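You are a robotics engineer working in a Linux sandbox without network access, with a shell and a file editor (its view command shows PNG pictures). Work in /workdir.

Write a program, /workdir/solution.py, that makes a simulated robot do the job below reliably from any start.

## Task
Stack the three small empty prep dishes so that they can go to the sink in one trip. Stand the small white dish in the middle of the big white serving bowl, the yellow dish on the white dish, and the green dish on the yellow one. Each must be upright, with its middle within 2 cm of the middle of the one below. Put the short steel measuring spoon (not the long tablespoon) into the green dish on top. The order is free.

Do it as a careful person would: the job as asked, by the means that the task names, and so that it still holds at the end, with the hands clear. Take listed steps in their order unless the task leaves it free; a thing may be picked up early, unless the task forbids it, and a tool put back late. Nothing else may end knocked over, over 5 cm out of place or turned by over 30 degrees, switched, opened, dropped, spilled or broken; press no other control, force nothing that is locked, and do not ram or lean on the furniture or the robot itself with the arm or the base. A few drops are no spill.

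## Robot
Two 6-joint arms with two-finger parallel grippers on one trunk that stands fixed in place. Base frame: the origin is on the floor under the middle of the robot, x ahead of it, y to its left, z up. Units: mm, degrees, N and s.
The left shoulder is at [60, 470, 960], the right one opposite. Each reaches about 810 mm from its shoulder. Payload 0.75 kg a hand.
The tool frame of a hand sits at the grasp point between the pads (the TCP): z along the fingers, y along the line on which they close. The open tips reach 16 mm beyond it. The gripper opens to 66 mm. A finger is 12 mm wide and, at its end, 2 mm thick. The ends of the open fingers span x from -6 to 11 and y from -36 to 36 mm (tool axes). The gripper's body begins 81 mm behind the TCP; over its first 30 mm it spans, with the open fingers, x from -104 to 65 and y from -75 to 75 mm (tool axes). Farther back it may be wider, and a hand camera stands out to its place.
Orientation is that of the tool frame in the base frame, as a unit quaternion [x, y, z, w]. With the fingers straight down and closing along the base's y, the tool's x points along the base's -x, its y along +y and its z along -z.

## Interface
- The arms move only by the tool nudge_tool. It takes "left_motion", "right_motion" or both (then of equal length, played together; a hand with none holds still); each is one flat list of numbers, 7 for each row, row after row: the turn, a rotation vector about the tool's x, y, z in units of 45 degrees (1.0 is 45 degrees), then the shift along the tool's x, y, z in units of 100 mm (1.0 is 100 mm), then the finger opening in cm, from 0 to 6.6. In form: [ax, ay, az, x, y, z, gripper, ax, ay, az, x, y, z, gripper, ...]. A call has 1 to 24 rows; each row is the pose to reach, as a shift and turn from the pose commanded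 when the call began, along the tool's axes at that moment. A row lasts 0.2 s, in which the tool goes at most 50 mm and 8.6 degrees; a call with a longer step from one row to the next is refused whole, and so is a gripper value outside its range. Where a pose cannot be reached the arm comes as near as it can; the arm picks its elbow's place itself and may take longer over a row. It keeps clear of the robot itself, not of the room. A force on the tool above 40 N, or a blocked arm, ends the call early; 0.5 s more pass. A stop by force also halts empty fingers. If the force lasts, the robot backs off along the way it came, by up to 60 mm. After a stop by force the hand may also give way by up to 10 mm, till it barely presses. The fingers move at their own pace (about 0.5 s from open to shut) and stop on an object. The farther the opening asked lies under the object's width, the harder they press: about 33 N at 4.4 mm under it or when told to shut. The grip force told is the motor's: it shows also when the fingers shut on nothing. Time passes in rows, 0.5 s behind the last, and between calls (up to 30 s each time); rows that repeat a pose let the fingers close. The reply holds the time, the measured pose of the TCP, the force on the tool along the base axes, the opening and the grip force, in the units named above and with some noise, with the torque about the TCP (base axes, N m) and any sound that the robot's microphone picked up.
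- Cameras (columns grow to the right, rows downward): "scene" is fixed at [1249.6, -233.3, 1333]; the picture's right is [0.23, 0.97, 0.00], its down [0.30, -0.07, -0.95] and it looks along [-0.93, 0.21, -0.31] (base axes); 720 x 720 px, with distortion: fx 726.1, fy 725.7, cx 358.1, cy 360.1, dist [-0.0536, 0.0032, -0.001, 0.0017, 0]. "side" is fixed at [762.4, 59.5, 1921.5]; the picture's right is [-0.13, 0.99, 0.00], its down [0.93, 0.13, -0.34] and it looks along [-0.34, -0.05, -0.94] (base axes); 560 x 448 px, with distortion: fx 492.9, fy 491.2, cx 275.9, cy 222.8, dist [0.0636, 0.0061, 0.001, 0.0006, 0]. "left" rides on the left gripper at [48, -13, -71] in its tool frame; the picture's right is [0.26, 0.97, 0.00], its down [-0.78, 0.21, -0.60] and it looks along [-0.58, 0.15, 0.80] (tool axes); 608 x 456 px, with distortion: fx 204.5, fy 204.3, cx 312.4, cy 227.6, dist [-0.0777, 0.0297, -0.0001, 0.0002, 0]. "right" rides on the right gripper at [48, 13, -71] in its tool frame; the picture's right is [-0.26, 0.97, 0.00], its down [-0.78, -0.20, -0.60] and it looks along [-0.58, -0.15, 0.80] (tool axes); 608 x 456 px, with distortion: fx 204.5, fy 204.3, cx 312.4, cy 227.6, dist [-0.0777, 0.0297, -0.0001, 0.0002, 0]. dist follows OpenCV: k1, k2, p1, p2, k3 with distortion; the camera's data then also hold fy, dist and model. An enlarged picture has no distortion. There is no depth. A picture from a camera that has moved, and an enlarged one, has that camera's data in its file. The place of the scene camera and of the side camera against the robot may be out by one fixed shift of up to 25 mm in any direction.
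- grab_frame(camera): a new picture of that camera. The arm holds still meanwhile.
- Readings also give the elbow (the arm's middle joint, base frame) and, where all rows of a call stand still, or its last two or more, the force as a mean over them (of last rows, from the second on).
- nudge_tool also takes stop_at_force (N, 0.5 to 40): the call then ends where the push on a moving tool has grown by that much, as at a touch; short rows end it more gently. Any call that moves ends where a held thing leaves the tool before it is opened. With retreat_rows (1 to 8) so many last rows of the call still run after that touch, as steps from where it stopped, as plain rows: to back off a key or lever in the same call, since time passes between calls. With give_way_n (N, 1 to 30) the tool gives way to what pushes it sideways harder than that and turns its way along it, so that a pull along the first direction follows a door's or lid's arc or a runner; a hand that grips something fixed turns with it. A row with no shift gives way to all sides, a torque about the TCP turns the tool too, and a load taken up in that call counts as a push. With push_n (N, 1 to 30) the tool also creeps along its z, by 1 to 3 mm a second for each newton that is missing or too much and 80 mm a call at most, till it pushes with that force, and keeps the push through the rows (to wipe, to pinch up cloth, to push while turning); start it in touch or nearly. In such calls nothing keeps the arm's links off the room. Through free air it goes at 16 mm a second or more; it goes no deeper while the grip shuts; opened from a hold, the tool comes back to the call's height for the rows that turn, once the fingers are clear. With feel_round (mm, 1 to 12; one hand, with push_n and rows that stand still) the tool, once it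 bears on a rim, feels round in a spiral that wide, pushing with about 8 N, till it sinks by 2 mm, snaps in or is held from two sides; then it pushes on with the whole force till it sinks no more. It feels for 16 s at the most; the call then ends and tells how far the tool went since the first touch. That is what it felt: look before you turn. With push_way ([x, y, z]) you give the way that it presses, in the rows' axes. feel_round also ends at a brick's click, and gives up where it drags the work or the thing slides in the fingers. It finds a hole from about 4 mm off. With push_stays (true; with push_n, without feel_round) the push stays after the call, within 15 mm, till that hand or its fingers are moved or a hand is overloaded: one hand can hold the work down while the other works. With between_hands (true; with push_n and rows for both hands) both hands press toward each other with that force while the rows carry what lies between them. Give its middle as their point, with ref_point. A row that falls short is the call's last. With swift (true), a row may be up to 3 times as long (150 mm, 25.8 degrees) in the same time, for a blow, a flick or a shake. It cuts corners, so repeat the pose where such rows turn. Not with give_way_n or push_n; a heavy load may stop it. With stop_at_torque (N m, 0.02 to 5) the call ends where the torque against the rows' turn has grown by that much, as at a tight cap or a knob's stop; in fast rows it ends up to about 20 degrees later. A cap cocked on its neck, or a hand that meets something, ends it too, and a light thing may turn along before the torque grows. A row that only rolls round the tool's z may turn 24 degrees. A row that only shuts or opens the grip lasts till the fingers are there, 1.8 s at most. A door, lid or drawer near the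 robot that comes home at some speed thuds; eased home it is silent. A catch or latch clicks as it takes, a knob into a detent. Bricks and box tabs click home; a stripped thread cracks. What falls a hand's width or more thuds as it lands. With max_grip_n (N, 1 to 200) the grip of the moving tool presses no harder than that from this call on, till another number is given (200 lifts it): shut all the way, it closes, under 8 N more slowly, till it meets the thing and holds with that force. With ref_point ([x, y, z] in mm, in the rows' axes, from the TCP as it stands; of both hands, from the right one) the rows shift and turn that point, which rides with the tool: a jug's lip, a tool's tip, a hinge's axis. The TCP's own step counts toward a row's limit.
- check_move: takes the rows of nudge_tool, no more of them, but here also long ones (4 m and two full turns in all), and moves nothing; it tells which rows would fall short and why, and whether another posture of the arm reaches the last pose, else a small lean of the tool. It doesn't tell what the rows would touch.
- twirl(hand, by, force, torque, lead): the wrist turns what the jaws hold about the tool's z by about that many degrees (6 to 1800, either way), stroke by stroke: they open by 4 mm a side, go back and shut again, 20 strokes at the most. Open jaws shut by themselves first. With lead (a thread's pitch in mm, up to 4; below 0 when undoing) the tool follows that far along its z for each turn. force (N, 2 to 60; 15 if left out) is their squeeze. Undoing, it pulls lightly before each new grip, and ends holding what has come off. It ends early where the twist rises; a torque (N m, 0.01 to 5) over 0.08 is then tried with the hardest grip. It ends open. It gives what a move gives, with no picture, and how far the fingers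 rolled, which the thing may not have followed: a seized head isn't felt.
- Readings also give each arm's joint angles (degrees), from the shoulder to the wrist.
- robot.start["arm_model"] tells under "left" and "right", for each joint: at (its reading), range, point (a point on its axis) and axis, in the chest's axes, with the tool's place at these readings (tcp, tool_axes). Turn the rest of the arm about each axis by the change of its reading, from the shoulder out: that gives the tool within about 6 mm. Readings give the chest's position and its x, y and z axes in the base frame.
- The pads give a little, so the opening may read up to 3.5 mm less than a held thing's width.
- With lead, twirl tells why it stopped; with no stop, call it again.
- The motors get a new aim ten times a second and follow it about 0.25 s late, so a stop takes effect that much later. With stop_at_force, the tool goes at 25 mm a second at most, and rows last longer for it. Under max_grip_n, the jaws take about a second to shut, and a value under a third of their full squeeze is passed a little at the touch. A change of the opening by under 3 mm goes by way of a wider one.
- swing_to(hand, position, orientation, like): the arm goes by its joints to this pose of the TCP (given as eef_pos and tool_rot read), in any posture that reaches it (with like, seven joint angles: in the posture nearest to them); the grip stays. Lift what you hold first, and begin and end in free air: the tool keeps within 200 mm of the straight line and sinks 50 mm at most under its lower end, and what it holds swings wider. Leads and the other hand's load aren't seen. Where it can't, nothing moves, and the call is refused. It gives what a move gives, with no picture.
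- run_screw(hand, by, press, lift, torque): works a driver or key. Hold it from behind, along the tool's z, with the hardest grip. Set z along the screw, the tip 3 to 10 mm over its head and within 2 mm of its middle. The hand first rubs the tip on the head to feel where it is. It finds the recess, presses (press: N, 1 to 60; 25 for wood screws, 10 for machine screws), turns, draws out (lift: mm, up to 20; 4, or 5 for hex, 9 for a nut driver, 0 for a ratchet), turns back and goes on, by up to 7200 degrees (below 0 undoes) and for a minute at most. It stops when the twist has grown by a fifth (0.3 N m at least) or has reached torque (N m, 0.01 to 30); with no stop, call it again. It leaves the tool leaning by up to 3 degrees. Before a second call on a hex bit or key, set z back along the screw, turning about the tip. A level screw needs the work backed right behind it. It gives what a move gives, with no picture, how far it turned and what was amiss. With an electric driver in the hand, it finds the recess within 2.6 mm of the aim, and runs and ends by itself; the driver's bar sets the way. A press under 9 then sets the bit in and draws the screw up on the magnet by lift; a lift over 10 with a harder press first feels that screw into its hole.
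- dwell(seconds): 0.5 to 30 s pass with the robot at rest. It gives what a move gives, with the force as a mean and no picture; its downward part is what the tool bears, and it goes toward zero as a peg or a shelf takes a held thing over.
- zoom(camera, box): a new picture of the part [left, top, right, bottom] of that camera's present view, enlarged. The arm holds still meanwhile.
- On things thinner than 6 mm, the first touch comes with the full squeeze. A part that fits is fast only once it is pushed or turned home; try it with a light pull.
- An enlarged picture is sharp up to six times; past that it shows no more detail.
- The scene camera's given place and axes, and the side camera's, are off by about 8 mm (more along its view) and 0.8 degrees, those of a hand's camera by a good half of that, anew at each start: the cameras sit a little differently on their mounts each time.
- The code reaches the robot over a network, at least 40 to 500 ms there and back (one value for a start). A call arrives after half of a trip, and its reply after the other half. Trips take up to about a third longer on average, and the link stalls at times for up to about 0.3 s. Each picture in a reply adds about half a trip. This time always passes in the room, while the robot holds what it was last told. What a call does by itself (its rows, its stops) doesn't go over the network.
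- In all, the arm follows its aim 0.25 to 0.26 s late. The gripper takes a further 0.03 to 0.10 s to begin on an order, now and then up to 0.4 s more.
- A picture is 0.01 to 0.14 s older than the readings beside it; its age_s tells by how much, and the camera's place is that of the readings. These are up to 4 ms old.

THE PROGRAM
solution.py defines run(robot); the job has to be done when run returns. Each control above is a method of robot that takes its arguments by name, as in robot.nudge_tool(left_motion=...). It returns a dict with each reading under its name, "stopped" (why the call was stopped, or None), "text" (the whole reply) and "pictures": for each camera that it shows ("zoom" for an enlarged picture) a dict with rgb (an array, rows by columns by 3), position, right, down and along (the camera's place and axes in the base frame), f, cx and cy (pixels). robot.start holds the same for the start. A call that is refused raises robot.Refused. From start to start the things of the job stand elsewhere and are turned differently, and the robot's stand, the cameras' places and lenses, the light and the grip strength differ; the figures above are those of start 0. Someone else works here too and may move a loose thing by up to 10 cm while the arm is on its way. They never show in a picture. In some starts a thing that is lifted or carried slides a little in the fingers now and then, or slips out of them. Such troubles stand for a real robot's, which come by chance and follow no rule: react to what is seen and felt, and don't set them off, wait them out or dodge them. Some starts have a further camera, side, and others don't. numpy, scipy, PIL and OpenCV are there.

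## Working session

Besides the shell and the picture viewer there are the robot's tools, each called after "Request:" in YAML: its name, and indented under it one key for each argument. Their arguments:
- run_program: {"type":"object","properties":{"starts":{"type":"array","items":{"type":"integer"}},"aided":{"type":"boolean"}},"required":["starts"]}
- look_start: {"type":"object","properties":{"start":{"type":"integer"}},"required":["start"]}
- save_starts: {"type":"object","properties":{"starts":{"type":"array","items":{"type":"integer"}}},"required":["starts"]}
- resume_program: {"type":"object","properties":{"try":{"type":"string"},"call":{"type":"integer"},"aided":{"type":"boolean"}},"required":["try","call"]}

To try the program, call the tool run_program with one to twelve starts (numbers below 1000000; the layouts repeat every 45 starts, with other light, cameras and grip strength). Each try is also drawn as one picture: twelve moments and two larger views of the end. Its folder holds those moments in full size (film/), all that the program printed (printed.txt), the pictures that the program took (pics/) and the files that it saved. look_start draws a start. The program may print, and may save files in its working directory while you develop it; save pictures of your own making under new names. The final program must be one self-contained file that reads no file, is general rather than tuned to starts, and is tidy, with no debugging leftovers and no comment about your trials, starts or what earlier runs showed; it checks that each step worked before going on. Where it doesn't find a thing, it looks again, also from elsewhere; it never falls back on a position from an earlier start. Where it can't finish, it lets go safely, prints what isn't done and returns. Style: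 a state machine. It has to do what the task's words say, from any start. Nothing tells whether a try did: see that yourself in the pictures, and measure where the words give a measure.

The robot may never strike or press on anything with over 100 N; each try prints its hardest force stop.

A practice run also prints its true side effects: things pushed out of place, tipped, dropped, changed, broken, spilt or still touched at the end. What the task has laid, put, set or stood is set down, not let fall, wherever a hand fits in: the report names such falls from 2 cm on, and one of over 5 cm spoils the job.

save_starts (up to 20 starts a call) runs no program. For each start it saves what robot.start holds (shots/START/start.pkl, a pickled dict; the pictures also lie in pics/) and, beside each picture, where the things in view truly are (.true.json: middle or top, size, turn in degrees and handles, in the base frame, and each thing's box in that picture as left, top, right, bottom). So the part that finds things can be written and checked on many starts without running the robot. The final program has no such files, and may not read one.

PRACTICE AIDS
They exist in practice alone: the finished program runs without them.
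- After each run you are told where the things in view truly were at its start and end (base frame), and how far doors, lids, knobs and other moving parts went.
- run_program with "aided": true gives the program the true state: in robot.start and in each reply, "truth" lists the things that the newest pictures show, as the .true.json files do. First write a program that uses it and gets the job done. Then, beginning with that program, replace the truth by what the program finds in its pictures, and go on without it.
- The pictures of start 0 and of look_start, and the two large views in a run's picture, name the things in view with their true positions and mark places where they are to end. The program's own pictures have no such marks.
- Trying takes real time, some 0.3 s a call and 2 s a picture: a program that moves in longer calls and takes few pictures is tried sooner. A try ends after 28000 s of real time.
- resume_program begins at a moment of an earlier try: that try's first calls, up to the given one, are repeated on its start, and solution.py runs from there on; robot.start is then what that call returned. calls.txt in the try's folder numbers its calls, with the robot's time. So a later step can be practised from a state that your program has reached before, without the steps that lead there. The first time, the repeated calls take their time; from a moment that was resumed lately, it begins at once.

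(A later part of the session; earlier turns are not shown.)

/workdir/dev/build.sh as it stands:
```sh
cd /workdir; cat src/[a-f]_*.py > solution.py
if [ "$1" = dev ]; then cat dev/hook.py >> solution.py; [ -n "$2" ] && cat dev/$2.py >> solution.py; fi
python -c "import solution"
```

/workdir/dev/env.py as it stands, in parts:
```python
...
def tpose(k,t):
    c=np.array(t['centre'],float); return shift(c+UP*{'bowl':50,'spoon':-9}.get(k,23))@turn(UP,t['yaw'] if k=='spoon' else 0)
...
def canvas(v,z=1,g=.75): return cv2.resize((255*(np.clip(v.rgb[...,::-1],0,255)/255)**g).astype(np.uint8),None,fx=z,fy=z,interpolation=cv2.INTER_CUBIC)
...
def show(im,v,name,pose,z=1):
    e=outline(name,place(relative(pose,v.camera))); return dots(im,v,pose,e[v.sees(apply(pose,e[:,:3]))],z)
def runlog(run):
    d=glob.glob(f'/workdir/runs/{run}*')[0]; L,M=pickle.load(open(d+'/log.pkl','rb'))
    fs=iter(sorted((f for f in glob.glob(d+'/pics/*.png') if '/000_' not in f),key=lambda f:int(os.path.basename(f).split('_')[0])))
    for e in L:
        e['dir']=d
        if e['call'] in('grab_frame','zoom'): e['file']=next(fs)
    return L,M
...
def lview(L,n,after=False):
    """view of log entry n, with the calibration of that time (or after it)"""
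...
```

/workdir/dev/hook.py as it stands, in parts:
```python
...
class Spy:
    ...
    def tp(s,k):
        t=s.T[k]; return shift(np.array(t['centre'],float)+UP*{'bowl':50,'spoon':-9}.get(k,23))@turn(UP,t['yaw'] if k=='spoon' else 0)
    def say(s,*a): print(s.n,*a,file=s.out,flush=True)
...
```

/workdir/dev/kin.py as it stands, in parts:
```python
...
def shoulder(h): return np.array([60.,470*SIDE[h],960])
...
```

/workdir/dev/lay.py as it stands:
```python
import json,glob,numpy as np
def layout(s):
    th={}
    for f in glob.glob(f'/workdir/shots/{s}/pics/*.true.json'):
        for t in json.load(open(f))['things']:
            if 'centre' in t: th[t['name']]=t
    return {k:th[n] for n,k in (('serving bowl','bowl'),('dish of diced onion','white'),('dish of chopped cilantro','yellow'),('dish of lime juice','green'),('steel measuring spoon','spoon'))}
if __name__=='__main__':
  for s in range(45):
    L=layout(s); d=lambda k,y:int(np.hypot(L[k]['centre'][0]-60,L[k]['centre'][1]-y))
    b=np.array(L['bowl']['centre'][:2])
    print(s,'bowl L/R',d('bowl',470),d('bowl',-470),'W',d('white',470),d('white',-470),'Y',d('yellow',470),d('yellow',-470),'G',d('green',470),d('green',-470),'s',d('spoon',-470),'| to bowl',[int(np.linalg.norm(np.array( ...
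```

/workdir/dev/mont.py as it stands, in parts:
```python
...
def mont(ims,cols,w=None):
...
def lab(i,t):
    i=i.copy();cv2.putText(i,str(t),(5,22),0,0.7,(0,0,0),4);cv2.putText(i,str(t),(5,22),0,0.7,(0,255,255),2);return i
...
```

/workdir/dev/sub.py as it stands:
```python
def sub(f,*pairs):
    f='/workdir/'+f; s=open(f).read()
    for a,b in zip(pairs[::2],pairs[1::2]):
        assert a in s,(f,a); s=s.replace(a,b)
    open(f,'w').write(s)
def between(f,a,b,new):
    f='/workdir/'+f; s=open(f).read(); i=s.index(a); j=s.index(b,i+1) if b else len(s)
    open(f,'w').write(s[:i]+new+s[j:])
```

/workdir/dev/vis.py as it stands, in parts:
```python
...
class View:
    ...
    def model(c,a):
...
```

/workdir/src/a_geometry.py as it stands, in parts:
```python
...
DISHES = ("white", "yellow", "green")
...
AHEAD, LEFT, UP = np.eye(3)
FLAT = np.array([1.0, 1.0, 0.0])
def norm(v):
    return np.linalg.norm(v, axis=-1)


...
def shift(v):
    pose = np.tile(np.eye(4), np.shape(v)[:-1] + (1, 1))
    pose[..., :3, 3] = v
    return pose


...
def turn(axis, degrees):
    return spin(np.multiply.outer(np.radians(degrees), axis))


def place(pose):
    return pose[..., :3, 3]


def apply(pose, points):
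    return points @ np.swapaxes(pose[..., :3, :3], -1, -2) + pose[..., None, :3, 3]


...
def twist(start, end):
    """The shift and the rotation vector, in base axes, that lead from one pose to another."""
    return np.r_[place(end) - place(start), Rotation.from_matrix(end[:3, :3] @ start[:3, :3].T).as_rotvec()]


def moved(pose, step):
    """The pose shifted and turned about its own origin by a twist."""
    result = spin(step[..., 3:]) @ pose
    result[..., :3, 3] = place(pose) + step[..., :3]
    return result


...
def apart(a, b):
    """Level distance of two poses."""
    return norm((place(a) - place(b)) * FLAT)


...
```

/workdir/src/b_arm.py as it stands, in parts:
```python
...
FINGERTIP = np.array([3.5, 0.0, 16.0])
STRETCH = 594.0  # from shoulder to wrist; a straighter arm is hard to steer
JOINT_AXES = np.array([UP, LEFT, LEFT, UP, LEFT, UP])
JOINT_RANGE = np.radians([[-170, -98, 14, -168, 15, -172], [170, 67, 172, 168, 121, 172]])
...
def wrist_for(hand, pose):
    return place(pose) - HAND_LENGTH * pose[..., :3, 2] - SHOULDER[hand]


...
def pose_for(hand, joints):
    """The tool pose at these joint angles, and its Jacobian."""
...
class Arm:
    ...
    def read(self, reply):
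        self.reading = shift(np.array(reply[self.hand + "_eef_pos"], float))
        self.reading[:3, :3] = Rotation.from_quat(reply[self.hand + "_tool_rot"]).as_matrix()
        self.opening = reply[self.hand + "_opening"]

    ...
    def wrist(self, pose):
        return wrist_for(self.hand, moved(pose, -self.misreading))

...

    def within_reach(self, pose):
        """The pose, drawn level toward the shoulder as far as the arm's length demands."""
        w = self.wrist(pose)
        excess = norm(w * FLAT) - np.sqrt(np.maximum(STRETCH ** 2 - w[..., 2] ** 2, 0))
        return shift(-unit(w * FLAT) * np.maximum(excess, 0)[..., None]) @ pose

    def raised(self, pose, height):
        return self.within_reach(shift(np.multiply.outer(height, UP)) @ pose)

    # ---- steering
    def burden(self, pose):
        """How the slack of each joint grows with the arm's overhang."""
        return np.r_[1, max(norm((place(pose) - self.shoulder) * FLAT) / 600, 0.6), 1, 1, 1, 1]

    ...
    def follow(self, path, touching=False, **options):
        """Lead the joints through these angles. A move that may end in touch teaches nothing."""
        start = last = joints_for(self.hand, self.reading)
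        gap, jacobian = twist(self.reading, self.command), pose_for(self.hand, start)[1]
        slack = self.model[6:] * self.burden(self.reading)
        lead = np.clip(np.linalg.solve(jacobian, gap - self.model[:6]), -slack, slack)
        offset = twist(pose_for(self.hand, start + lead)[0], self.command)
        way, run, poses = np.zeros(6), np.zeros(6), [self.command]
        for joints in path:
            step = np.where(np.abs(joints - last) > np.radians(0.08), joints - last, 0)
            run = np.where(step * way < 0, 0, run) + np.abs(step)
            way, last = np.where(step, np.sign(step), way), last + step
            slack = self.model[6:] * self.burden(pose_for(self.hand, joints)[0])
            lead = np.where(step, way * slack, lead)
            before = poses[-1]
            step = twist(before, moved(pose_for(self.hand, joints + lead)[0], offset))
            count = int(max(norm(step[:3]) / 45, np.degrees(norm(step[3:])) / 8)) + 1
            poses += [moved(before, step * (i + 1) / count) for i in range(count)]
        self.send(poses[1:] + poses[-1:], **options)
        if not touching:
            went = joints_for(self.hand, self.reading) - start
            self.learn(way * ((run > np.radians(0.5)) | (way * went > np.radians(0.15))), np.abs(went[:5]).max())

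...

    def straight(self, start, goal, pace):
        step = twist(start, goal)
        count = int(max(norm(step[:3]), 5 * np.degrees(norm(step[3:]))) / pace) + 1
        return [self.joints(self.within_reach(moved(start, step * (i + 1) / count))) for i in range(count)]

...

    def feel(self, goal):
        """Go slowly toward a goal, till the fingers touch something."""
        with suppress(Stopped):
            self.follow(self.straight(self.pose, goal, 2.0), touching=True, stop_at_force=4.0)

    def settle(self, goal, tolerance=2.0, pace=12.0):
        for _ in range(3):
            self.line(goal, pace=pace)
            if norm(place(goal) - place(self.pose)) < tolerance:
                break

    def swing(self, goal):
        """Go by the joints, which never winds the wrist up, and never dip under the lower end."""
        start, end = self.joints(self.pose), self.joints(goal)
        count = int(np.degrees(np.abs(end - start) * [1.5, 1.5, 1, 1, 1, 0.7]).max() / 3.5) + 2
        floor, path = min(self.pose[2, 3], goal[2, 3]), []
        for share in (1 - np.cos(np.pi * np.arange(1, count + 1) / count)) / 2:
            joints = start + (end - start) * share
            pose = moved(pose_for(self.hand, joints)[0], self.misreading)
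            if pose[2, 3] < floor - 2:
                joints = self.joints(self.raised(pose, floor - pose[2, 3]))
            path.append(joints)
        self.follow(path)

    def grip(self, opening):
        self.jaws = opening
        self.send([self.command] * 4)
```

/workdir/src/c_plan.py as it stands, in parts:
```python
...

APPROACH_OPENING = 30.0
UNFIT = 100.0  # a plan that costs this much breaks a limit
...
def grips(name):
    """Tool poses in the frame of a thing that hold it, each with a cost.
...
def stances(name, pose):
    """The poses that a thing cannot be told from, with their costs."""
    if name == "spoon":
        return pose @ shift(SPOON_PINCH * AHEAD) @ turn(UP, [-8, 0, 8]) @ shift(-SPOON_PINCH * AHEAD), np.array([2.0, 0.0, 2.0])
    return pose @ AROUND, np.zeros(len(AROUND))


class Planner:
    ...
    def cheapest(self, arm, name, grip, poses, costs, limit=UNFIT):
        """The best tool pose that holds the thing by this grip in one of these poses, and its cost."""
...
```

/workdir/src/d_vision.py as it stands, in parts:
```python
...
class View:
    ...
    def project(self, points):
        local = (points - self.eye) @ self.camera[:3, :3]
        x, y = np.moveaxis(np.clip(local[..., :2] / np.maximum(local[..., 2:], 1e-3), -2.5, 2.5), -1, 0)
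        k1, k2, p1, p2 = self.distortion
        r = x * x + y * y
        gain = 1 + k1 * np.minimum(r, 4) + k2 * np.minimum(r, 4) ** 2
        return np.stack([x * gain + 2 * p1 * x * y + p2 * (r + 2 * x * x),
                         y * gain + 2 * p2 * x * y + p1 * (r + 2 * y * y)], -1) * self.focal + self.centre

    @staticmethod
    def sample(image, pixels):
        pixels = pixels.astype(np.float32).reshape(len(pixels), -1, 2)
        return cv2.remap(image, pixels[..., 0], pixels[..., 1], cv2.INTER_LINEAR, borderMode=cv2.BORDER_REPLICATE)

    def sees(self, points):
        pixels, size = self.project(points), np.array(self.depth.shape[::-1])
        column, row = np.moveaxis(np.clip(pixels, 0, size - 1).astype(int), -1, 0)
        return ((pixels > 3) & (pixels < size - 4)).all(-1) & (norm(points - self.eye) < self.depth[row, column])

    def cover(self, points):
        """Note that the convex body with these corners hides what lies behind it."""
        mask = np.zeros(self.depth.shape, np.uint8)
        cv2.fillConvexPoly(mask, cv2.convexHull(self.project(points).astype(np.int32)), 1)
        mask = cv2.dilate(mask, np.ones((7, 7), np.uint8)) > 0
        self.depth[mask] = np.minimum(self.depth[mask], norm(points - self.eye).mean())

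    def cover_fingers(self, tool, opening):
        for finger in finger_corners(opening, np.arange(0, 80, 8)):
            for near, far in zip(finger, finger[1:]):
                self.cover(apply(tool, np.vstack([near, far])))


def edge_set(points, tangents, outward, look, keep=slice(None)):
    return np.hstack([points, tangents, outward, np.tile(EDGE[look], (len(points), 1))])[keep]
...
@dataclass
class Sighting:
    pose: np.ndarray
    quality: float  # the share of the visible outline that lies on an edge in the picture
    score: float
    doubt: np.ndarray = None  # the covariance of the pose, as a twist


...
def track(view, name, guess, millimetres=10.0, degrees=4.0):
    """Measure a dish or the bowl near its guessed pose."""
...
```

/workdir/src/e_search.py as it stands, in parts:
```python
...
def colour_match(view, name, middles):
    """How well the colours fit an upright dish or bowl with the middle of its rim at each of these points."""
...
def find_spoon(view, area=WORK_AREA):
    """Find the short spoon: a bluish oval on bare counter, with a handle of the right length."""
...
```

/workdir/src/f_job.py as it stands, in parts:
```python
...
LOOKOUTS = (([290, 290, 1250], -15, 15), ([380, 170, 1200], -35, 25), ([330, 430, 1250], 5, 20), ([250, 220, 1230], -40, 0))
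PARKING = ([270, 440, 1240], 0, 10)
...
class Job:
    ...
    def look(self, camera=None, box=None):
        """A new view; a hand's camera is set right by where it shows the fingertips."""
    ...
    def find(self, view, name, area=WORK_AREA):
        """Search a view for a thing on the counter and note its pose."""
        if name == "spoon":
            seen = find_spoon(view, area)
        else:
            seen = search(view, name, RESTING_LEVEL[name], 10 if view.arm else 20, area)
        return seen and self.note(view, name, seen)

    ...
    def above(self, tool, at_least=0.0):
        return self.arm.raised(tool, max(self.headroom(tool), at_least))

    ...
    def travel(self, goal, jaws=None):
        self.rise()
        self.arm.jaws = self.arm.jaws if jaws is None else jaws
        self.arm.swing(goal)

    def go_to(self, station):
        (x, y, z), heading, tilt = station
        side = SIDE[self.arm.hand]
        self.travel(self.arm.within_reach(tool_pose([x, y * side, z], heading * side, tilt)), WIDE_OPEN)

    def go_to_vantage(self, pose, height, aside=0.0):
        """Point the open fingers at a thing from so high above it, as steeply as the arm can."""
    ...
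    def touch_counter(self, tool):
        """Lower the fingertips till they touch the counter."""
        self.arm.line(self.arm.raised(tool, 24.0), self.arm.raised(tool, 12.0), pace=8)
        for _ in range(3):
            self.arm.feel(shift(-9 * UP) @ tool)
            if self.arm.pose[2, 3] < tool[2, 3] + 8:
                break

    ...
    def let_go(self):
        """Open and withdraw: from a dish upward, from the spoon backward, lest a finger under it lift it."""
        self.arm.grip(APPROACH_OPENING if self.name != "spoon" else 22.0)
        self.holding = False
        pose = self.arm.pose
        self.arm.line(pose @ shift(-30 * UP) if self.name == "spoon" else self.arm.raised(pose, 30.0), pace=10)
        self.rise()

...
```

View /tmp/a.png

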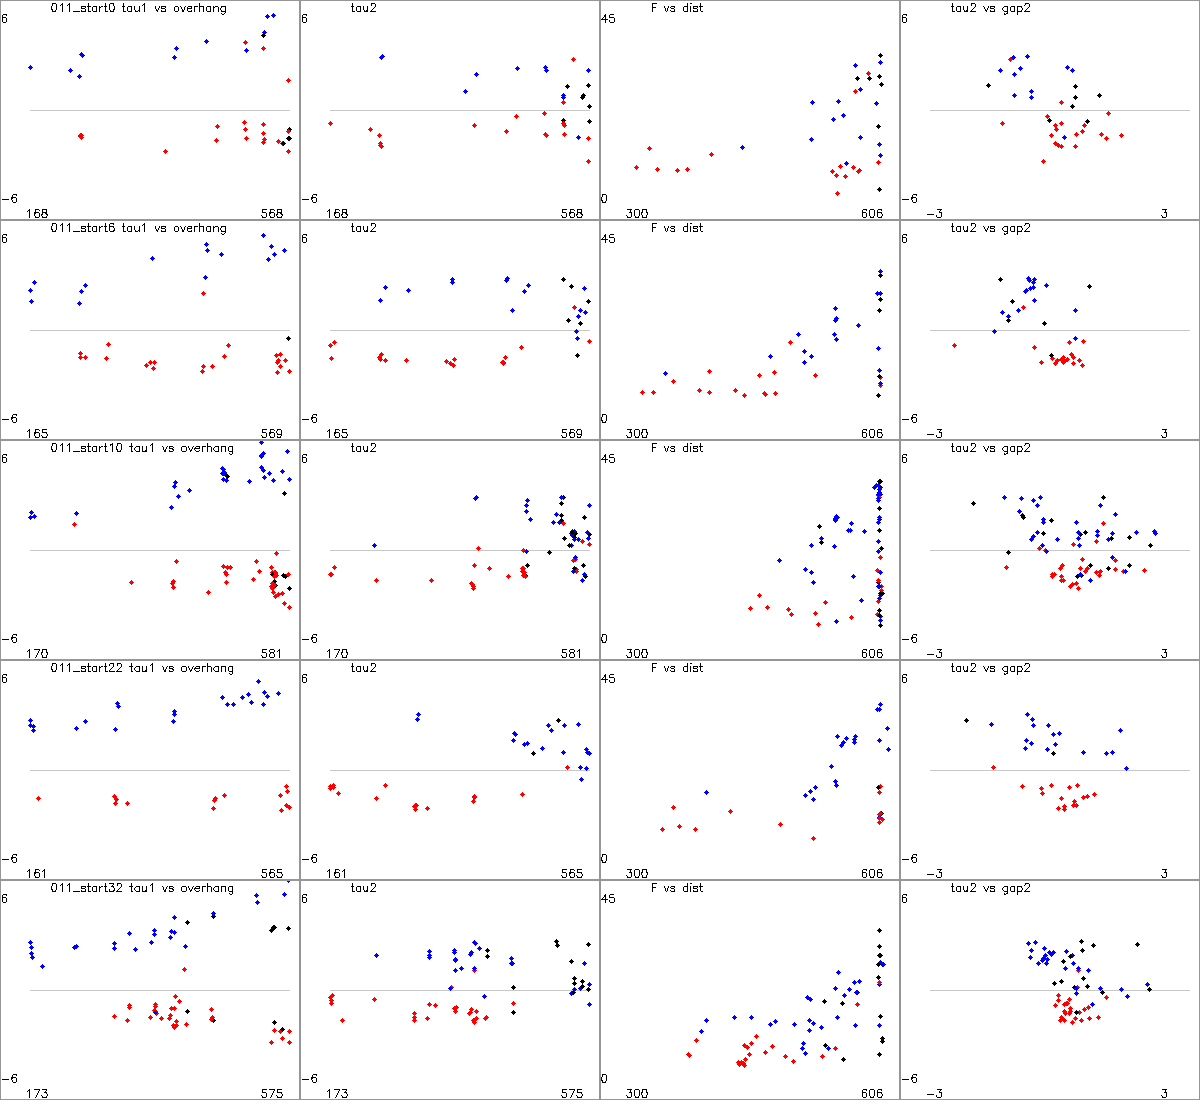

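```bash
cd /workdir; cat > /tmp/e.py <<'E'
exec(open('/workdir/dev/sub.py').read())
sub('src/b_arm.py',
'''STRETCH = 594.0  # from shoulder to wrist; a straighter arm is hard to steer
''','''# From shoulder to wrist. Beyond TAUT, friction reads as a large force if shoulder and elbow turn against each other.
TAUT, STRETCH = 555.0, 594.0
''',
'''    def within_reach(self, pose):
        """The pose, drawn level toward the shoulder as far as the arm's length demands."""
        w = self.wrist(pose)
        excess = norm(w * FLAT) - np.sqrt(np.maximum(STRETCH ** 2 - w[..., 2] ** 2, 0))
''','''    def within_reach(self, pose, stretch=STRETCH):
        """The pose, drawn level toward the shoulder till the arm is stretched no farther than this."""
        w = self.wrist(pose)
        excess = norm(w * FLAT) - np.sqrt(np.maximum(stretch ** 2 - w[..., 2] ** 2, 0))
''',
'''        return self.within_reach(shift(np.multiply.outer(height, UP)) @ pose)
''','''        """The pose lifted straight up; a taut arm lifts it in an arc round the shoulder."""
        return self.within_reach(shift(np.multiply.outer(height, UP)) @ pose, np.clip(norm(self.wrist(pose)), TAUT, STRETCH))
''',
'''            run = np.where(step * way < 0, 0, run) + np.abs(step)
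            way, last = np.where(step, np.sign(step), way), last + step
            slack = self.model[6:] * self.burden(pose_for(self.hand, joints)[0])
            lead = np.where(step, way * slack, lead)
''','''            pose, urge = pose_for(self.hand, joints)[0], np.sign(step)
            if norm(wrist_for(self.hand, pose)) > TAUT + 2 and not urge[1:3].all():
                urge[1:3] = urge[1:3].sum()
            run = np.where(urge * way < 0, 0, run) + np.abs(step)
            way, last = np.where(urge, urge, way), last + step
            lead = np.where(urge, way * self.model[6:] * self.burden(pose), lead)
''')
between('src/b_arm.py','    def straight(self','    def feel(self','''    @staticmethod
    def paces(start, goal, pace):
        """The shares of the way that are done after each row, at so many mm a row."""
        step = twist(start, goal)
        return np.linspace(0, 1, int(max(norm(step[:3]), 5 * np.degrees(norm(step[3:]))) / pace) + 2)[1:]

    def straight(self, start, goal, pace):
        return [self.joints(moved(start, twist(start, goal) * share)) for share in self.paces(start, goal, pace)]

    def leg(self, start, goal, pace):
        """Joint angles on a straight way; where the arm is taut, the one of shoulder and elbow that lifts goes first."""
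        goal = self.within_reach(goal)
        if max(norm(self.wrist(start)), norm(self.wrist(goal))) < TAUT + 2:
            return self.straight(start, goal, pace)
        joints = self.joints(goal)
        joints[1:3] = np.minimum(joints, self.joints(start))[1:3]
        corner = shift(wrist_for(self.hand, pose_for(self.hand, joints)[0]) - self.wrist(goal)) @ goal
        return [self.joints(a) + (self.joints(b) - self.joints(a)) * share
                for a, b in ((start, corner), (corner, goal)) for share in self.paces(a, b, pace)]

    def line(self, *goals, pace=20.0, touching=False):
        self.follow(sum((self.leg(start, goal, pace) for start, goal in zip((self.pose,) + goals, goals)), []), touching)

''')
between('src/b_arm.py','    def swing(self','    def grip(self','''    def swing(self, goal):
        """Go by the joints, which never winds the wrist up, and never dip under the lower end."""
        first, last = self.within_reach(self.pose, TAUT), self.within_reach(goal, TAUT)
        start, end = self.joints(first), self.joints(last)
        count = int(np.degrees(np.abs(end - start) * [1.5, 1.5, 1, 1, 1, 0.7]).max() / 3.5) + 2
        floor, path = min(first[2, 3], last[2, 3]), []
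        for share in (1 - np.cos(np.pi * np.arange(1, count + 1) / count)) / 2:
            joints = start + (end - start) * share
            pose = moved(pose_for(self.hand, joints)[0], self.misreading)
            if pose[2, 3] < floor - 2:
                joints = self.joints(self.raised(pose, floor - pose[2, 3]))
            path.append(joints)
        self.follow(self.leg(self.pose, first, 25.0) + path + self.leg(last, goal, 25.0))

''')
E
python /tmp/e.py; cat > /tmp/v.py <<'E'
exec(open('/workdir/dev/env.py').read())
ims=[]
for run,ns in (('011_start22',(2,6,32,34)),('011_start6',(40,68))):
    L,M=runlog(run)
    for n in ns:
        v=lview(L,n); im=canvas(v); T=tpose('bowl',L[n-1]['T']['bowl'])
        s=track(v,'bowl',T,10,3); print(run,n,'q%.2f'%s.quality,place(s.pose)-place(T),'match',colour_match(v,'bowl',place(s.pose)[None])*100, v.sees(place(s.pose)[None]))
        ims.append(lab(show(im,v,'bowl',s.pose),f'{run} {n}'))
cv2.imwrite('/tmp/a.png',mont(ims,3,1500))
E
python /tmp/v.py
```

```text
011_start22 2 q0.90 [-10.2  17.1   4.9] match [40.] [False]
011_start22 6 q0.96 [  5.  -14.9  19.8] match [40.1] [False]
011_start22 32 q0.47 [-0.3 -1.   1.1] match [77.6] [ True]
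011_start22 34 q0.00 [0. 0. 0.] match [25.] [False]
011_start6 40 q0.52 [-1.  -5.8 10.7] match [67.8] [ True]
011_start6 68 q0.47 [ 4.  -8.5  7.1] match [21.1] [ True]
```

View /tmp/a.png

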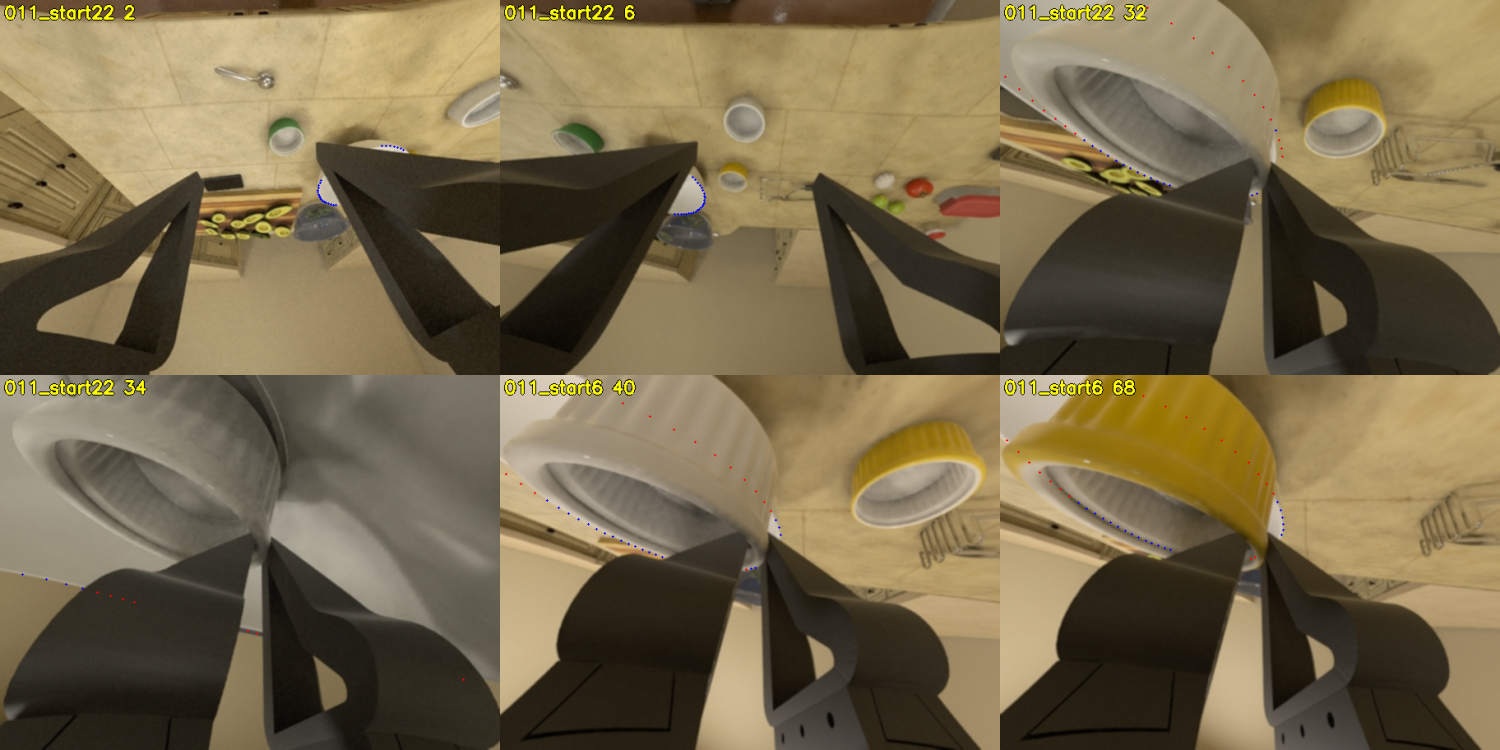

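```bash
cd /workdir; cat > /tmp/v.py <<'E'
exec(open('/workdir/dev/env.py').read())
ims=[]
for run in ('011_start0','011_start6','011_start10','011_start32','011_start7','011_start22'):
    L,M=runlog(run)
    for e in L:
        if 'file' in e and e['kw']['camera']=='right' and 'spoon' in e['T'] and not e['holding'] and (e['state']=='SURVEY' or (e['name']=='spoon' and e['state'] in('LOCATE','APPROACH'))):
            v=lview(L,e['n']); T=tpose('spoon',e['T']['spoon'])
            g=np.stack(np.broadcast_arrays(*np.ogrid[-32:32:.6,-110:85:.6],8.),-1)[...,[1,0,2]]
            im=v.sample(v.rgb,v.project(apply(T,g))); im=(255*(im[...,::-1]/255)**.8).astype(np.uint8)
            if e['call']=='zoom' and not v.sees(place(T)[None])[0]: continue
            ims.append(cv2.putText(im.copy(),f"{run[9:]} {e['n']} {e['state'][:3]} {e['call'][0]} {norm(v.eye-place(T)):.0f}",(2,12),0,.42,(0,0,255)))
cv2.imwrite('/tmp/a.png',mont(ims,4))
E
python /tmp/v.py
```

```text
(no output)
```

View /tmp/a.png

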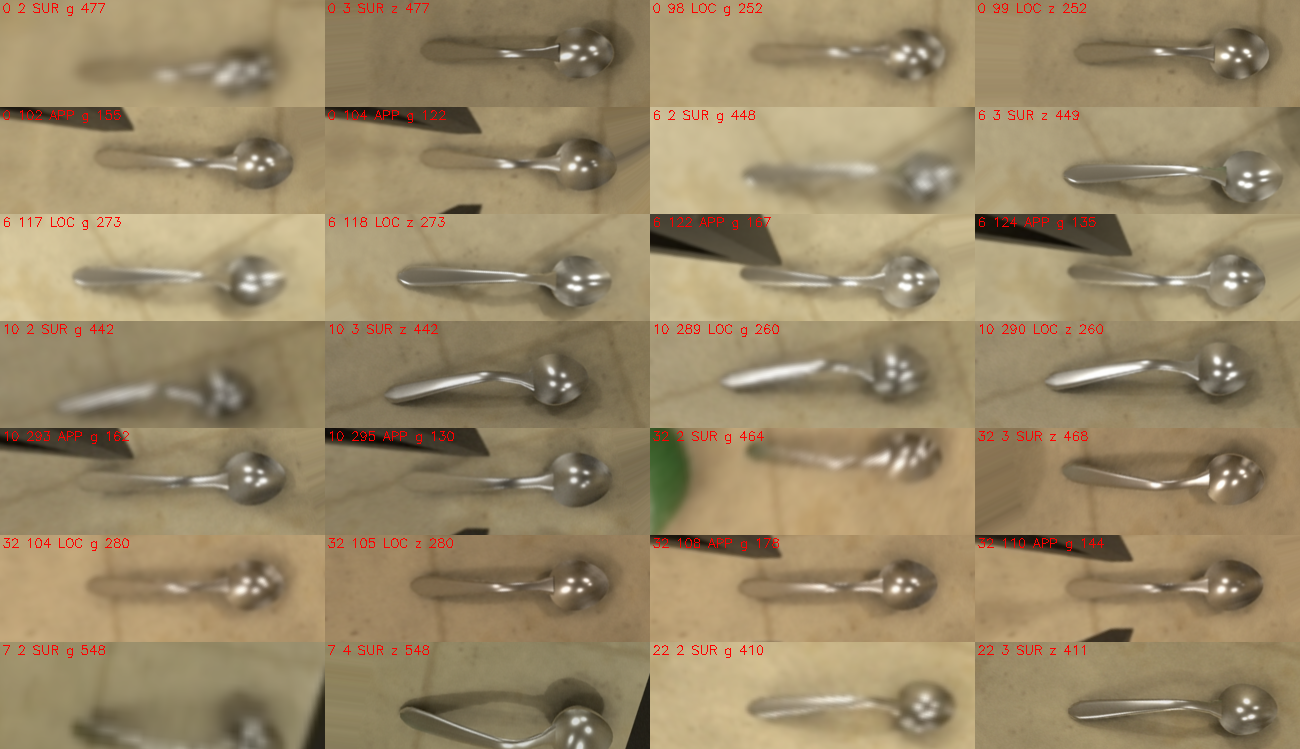

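```bash
cd /workdir; cat > dev/exp_collect.py <<'E'
def MAIN(job,spy):
    def box(view,c):
        p=view.project(c+np.array([[x,y,5] for x in (-105,105) for y in (-105,105)])); h,w=view.depth.shape
        lo=np.clip(p.min(0),0,[w-20,h-20]); hi=np.clip(p.max(0),20,[w,h]); return [int(v) for v in (*lo,*np.maximum(hi,lo+20))]
    def cands(view):
        out=[]; keep=globals()['Sighting']
        def rec(p,q,s): out.append((q,p)); return keep(p,q,s)
        globals()['Sighting']=rec; find_spoon(view); globals()['Sighting']=keep
        return [p for q,p in sorted(out,key=lambda a:-a[0]) if apart(p,spy.tp('spoon'))>70][:2]
    for hand in ('left','right'):
        job.arm=job.arms[hand]; spy.state='SURVEY'; job.go_to(LOOKOUTS[0]); view=job.look()
        for name in ('bowl',)+DISHES: job.find(view,name)
        for p in cands(view): spy.state='FALSE'; job.look(hand,box(view,place(p)))
        if hand=='left': job.go_to(PARKING)
    P=spy.tp('spoon'); spy.state='SURVEY'; job.look('right',box(view,place(P)))
    for k in ('bowl',)+DISHES: job.things[k]=spy.tp(k)
    job.name='spoon'; job.things['spoon']=P; arm=job.arm
    spy.state='LOCATE'; job.go_to_vantage(P,170); view=job.look(); job.look('right',box(view,place(P)))
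    opts=[(job.planner.cheapest(arm,'spoon',g,*stances('spoon',P))[1]+c,i) for i,(g,c) in enumerate(grips('spoon'))]
    job.grip=grips('spoon')[min(opts)[1]][0]
    spy.state='APPROACH'; job.travel(job.above(P@job.grip),APPROACH_OPENING); P=spy.tp('spoon')
    arm.settle(arm.raised(P@shift(AHEAD*20)@job.grip,75),4); job.look(); P=spy.tp('spoon')
    arm.settle(arm.raised(P@shift(AHEAD*20)@job.grip,45),4); job.look(); P=spy.tp('spoon')
    job.touch_counter(P@job.grip); spy.state='GRASP'; arm.grip(0.); job.holding=True; job.things['spoon']=P
    arm.line(arm.raised(arm.pose,25.),pace=7); job.look(); spy.say('open',arm.opening,spy.T['spoon'])
    arm.line(arm.raised(arm.pose,15.)@shift(FINGERTIP)@turn(AHEAD,float(np.random.default_rng(int(P[0,3])).uniform(-50,50)))@shift(-FINGERTIP),pace=12); job.look()
    job.let_go(); spy.state='DROPPED'; job.go_to_vantage(P,170); view=job.look(); job.look('right',box(view,place(spy.tp('spoon')))); spy.say('dropped',spy.T['spoon'])
E
sh dev/build.sh dev exp_collect
```

```text
(no output)
```

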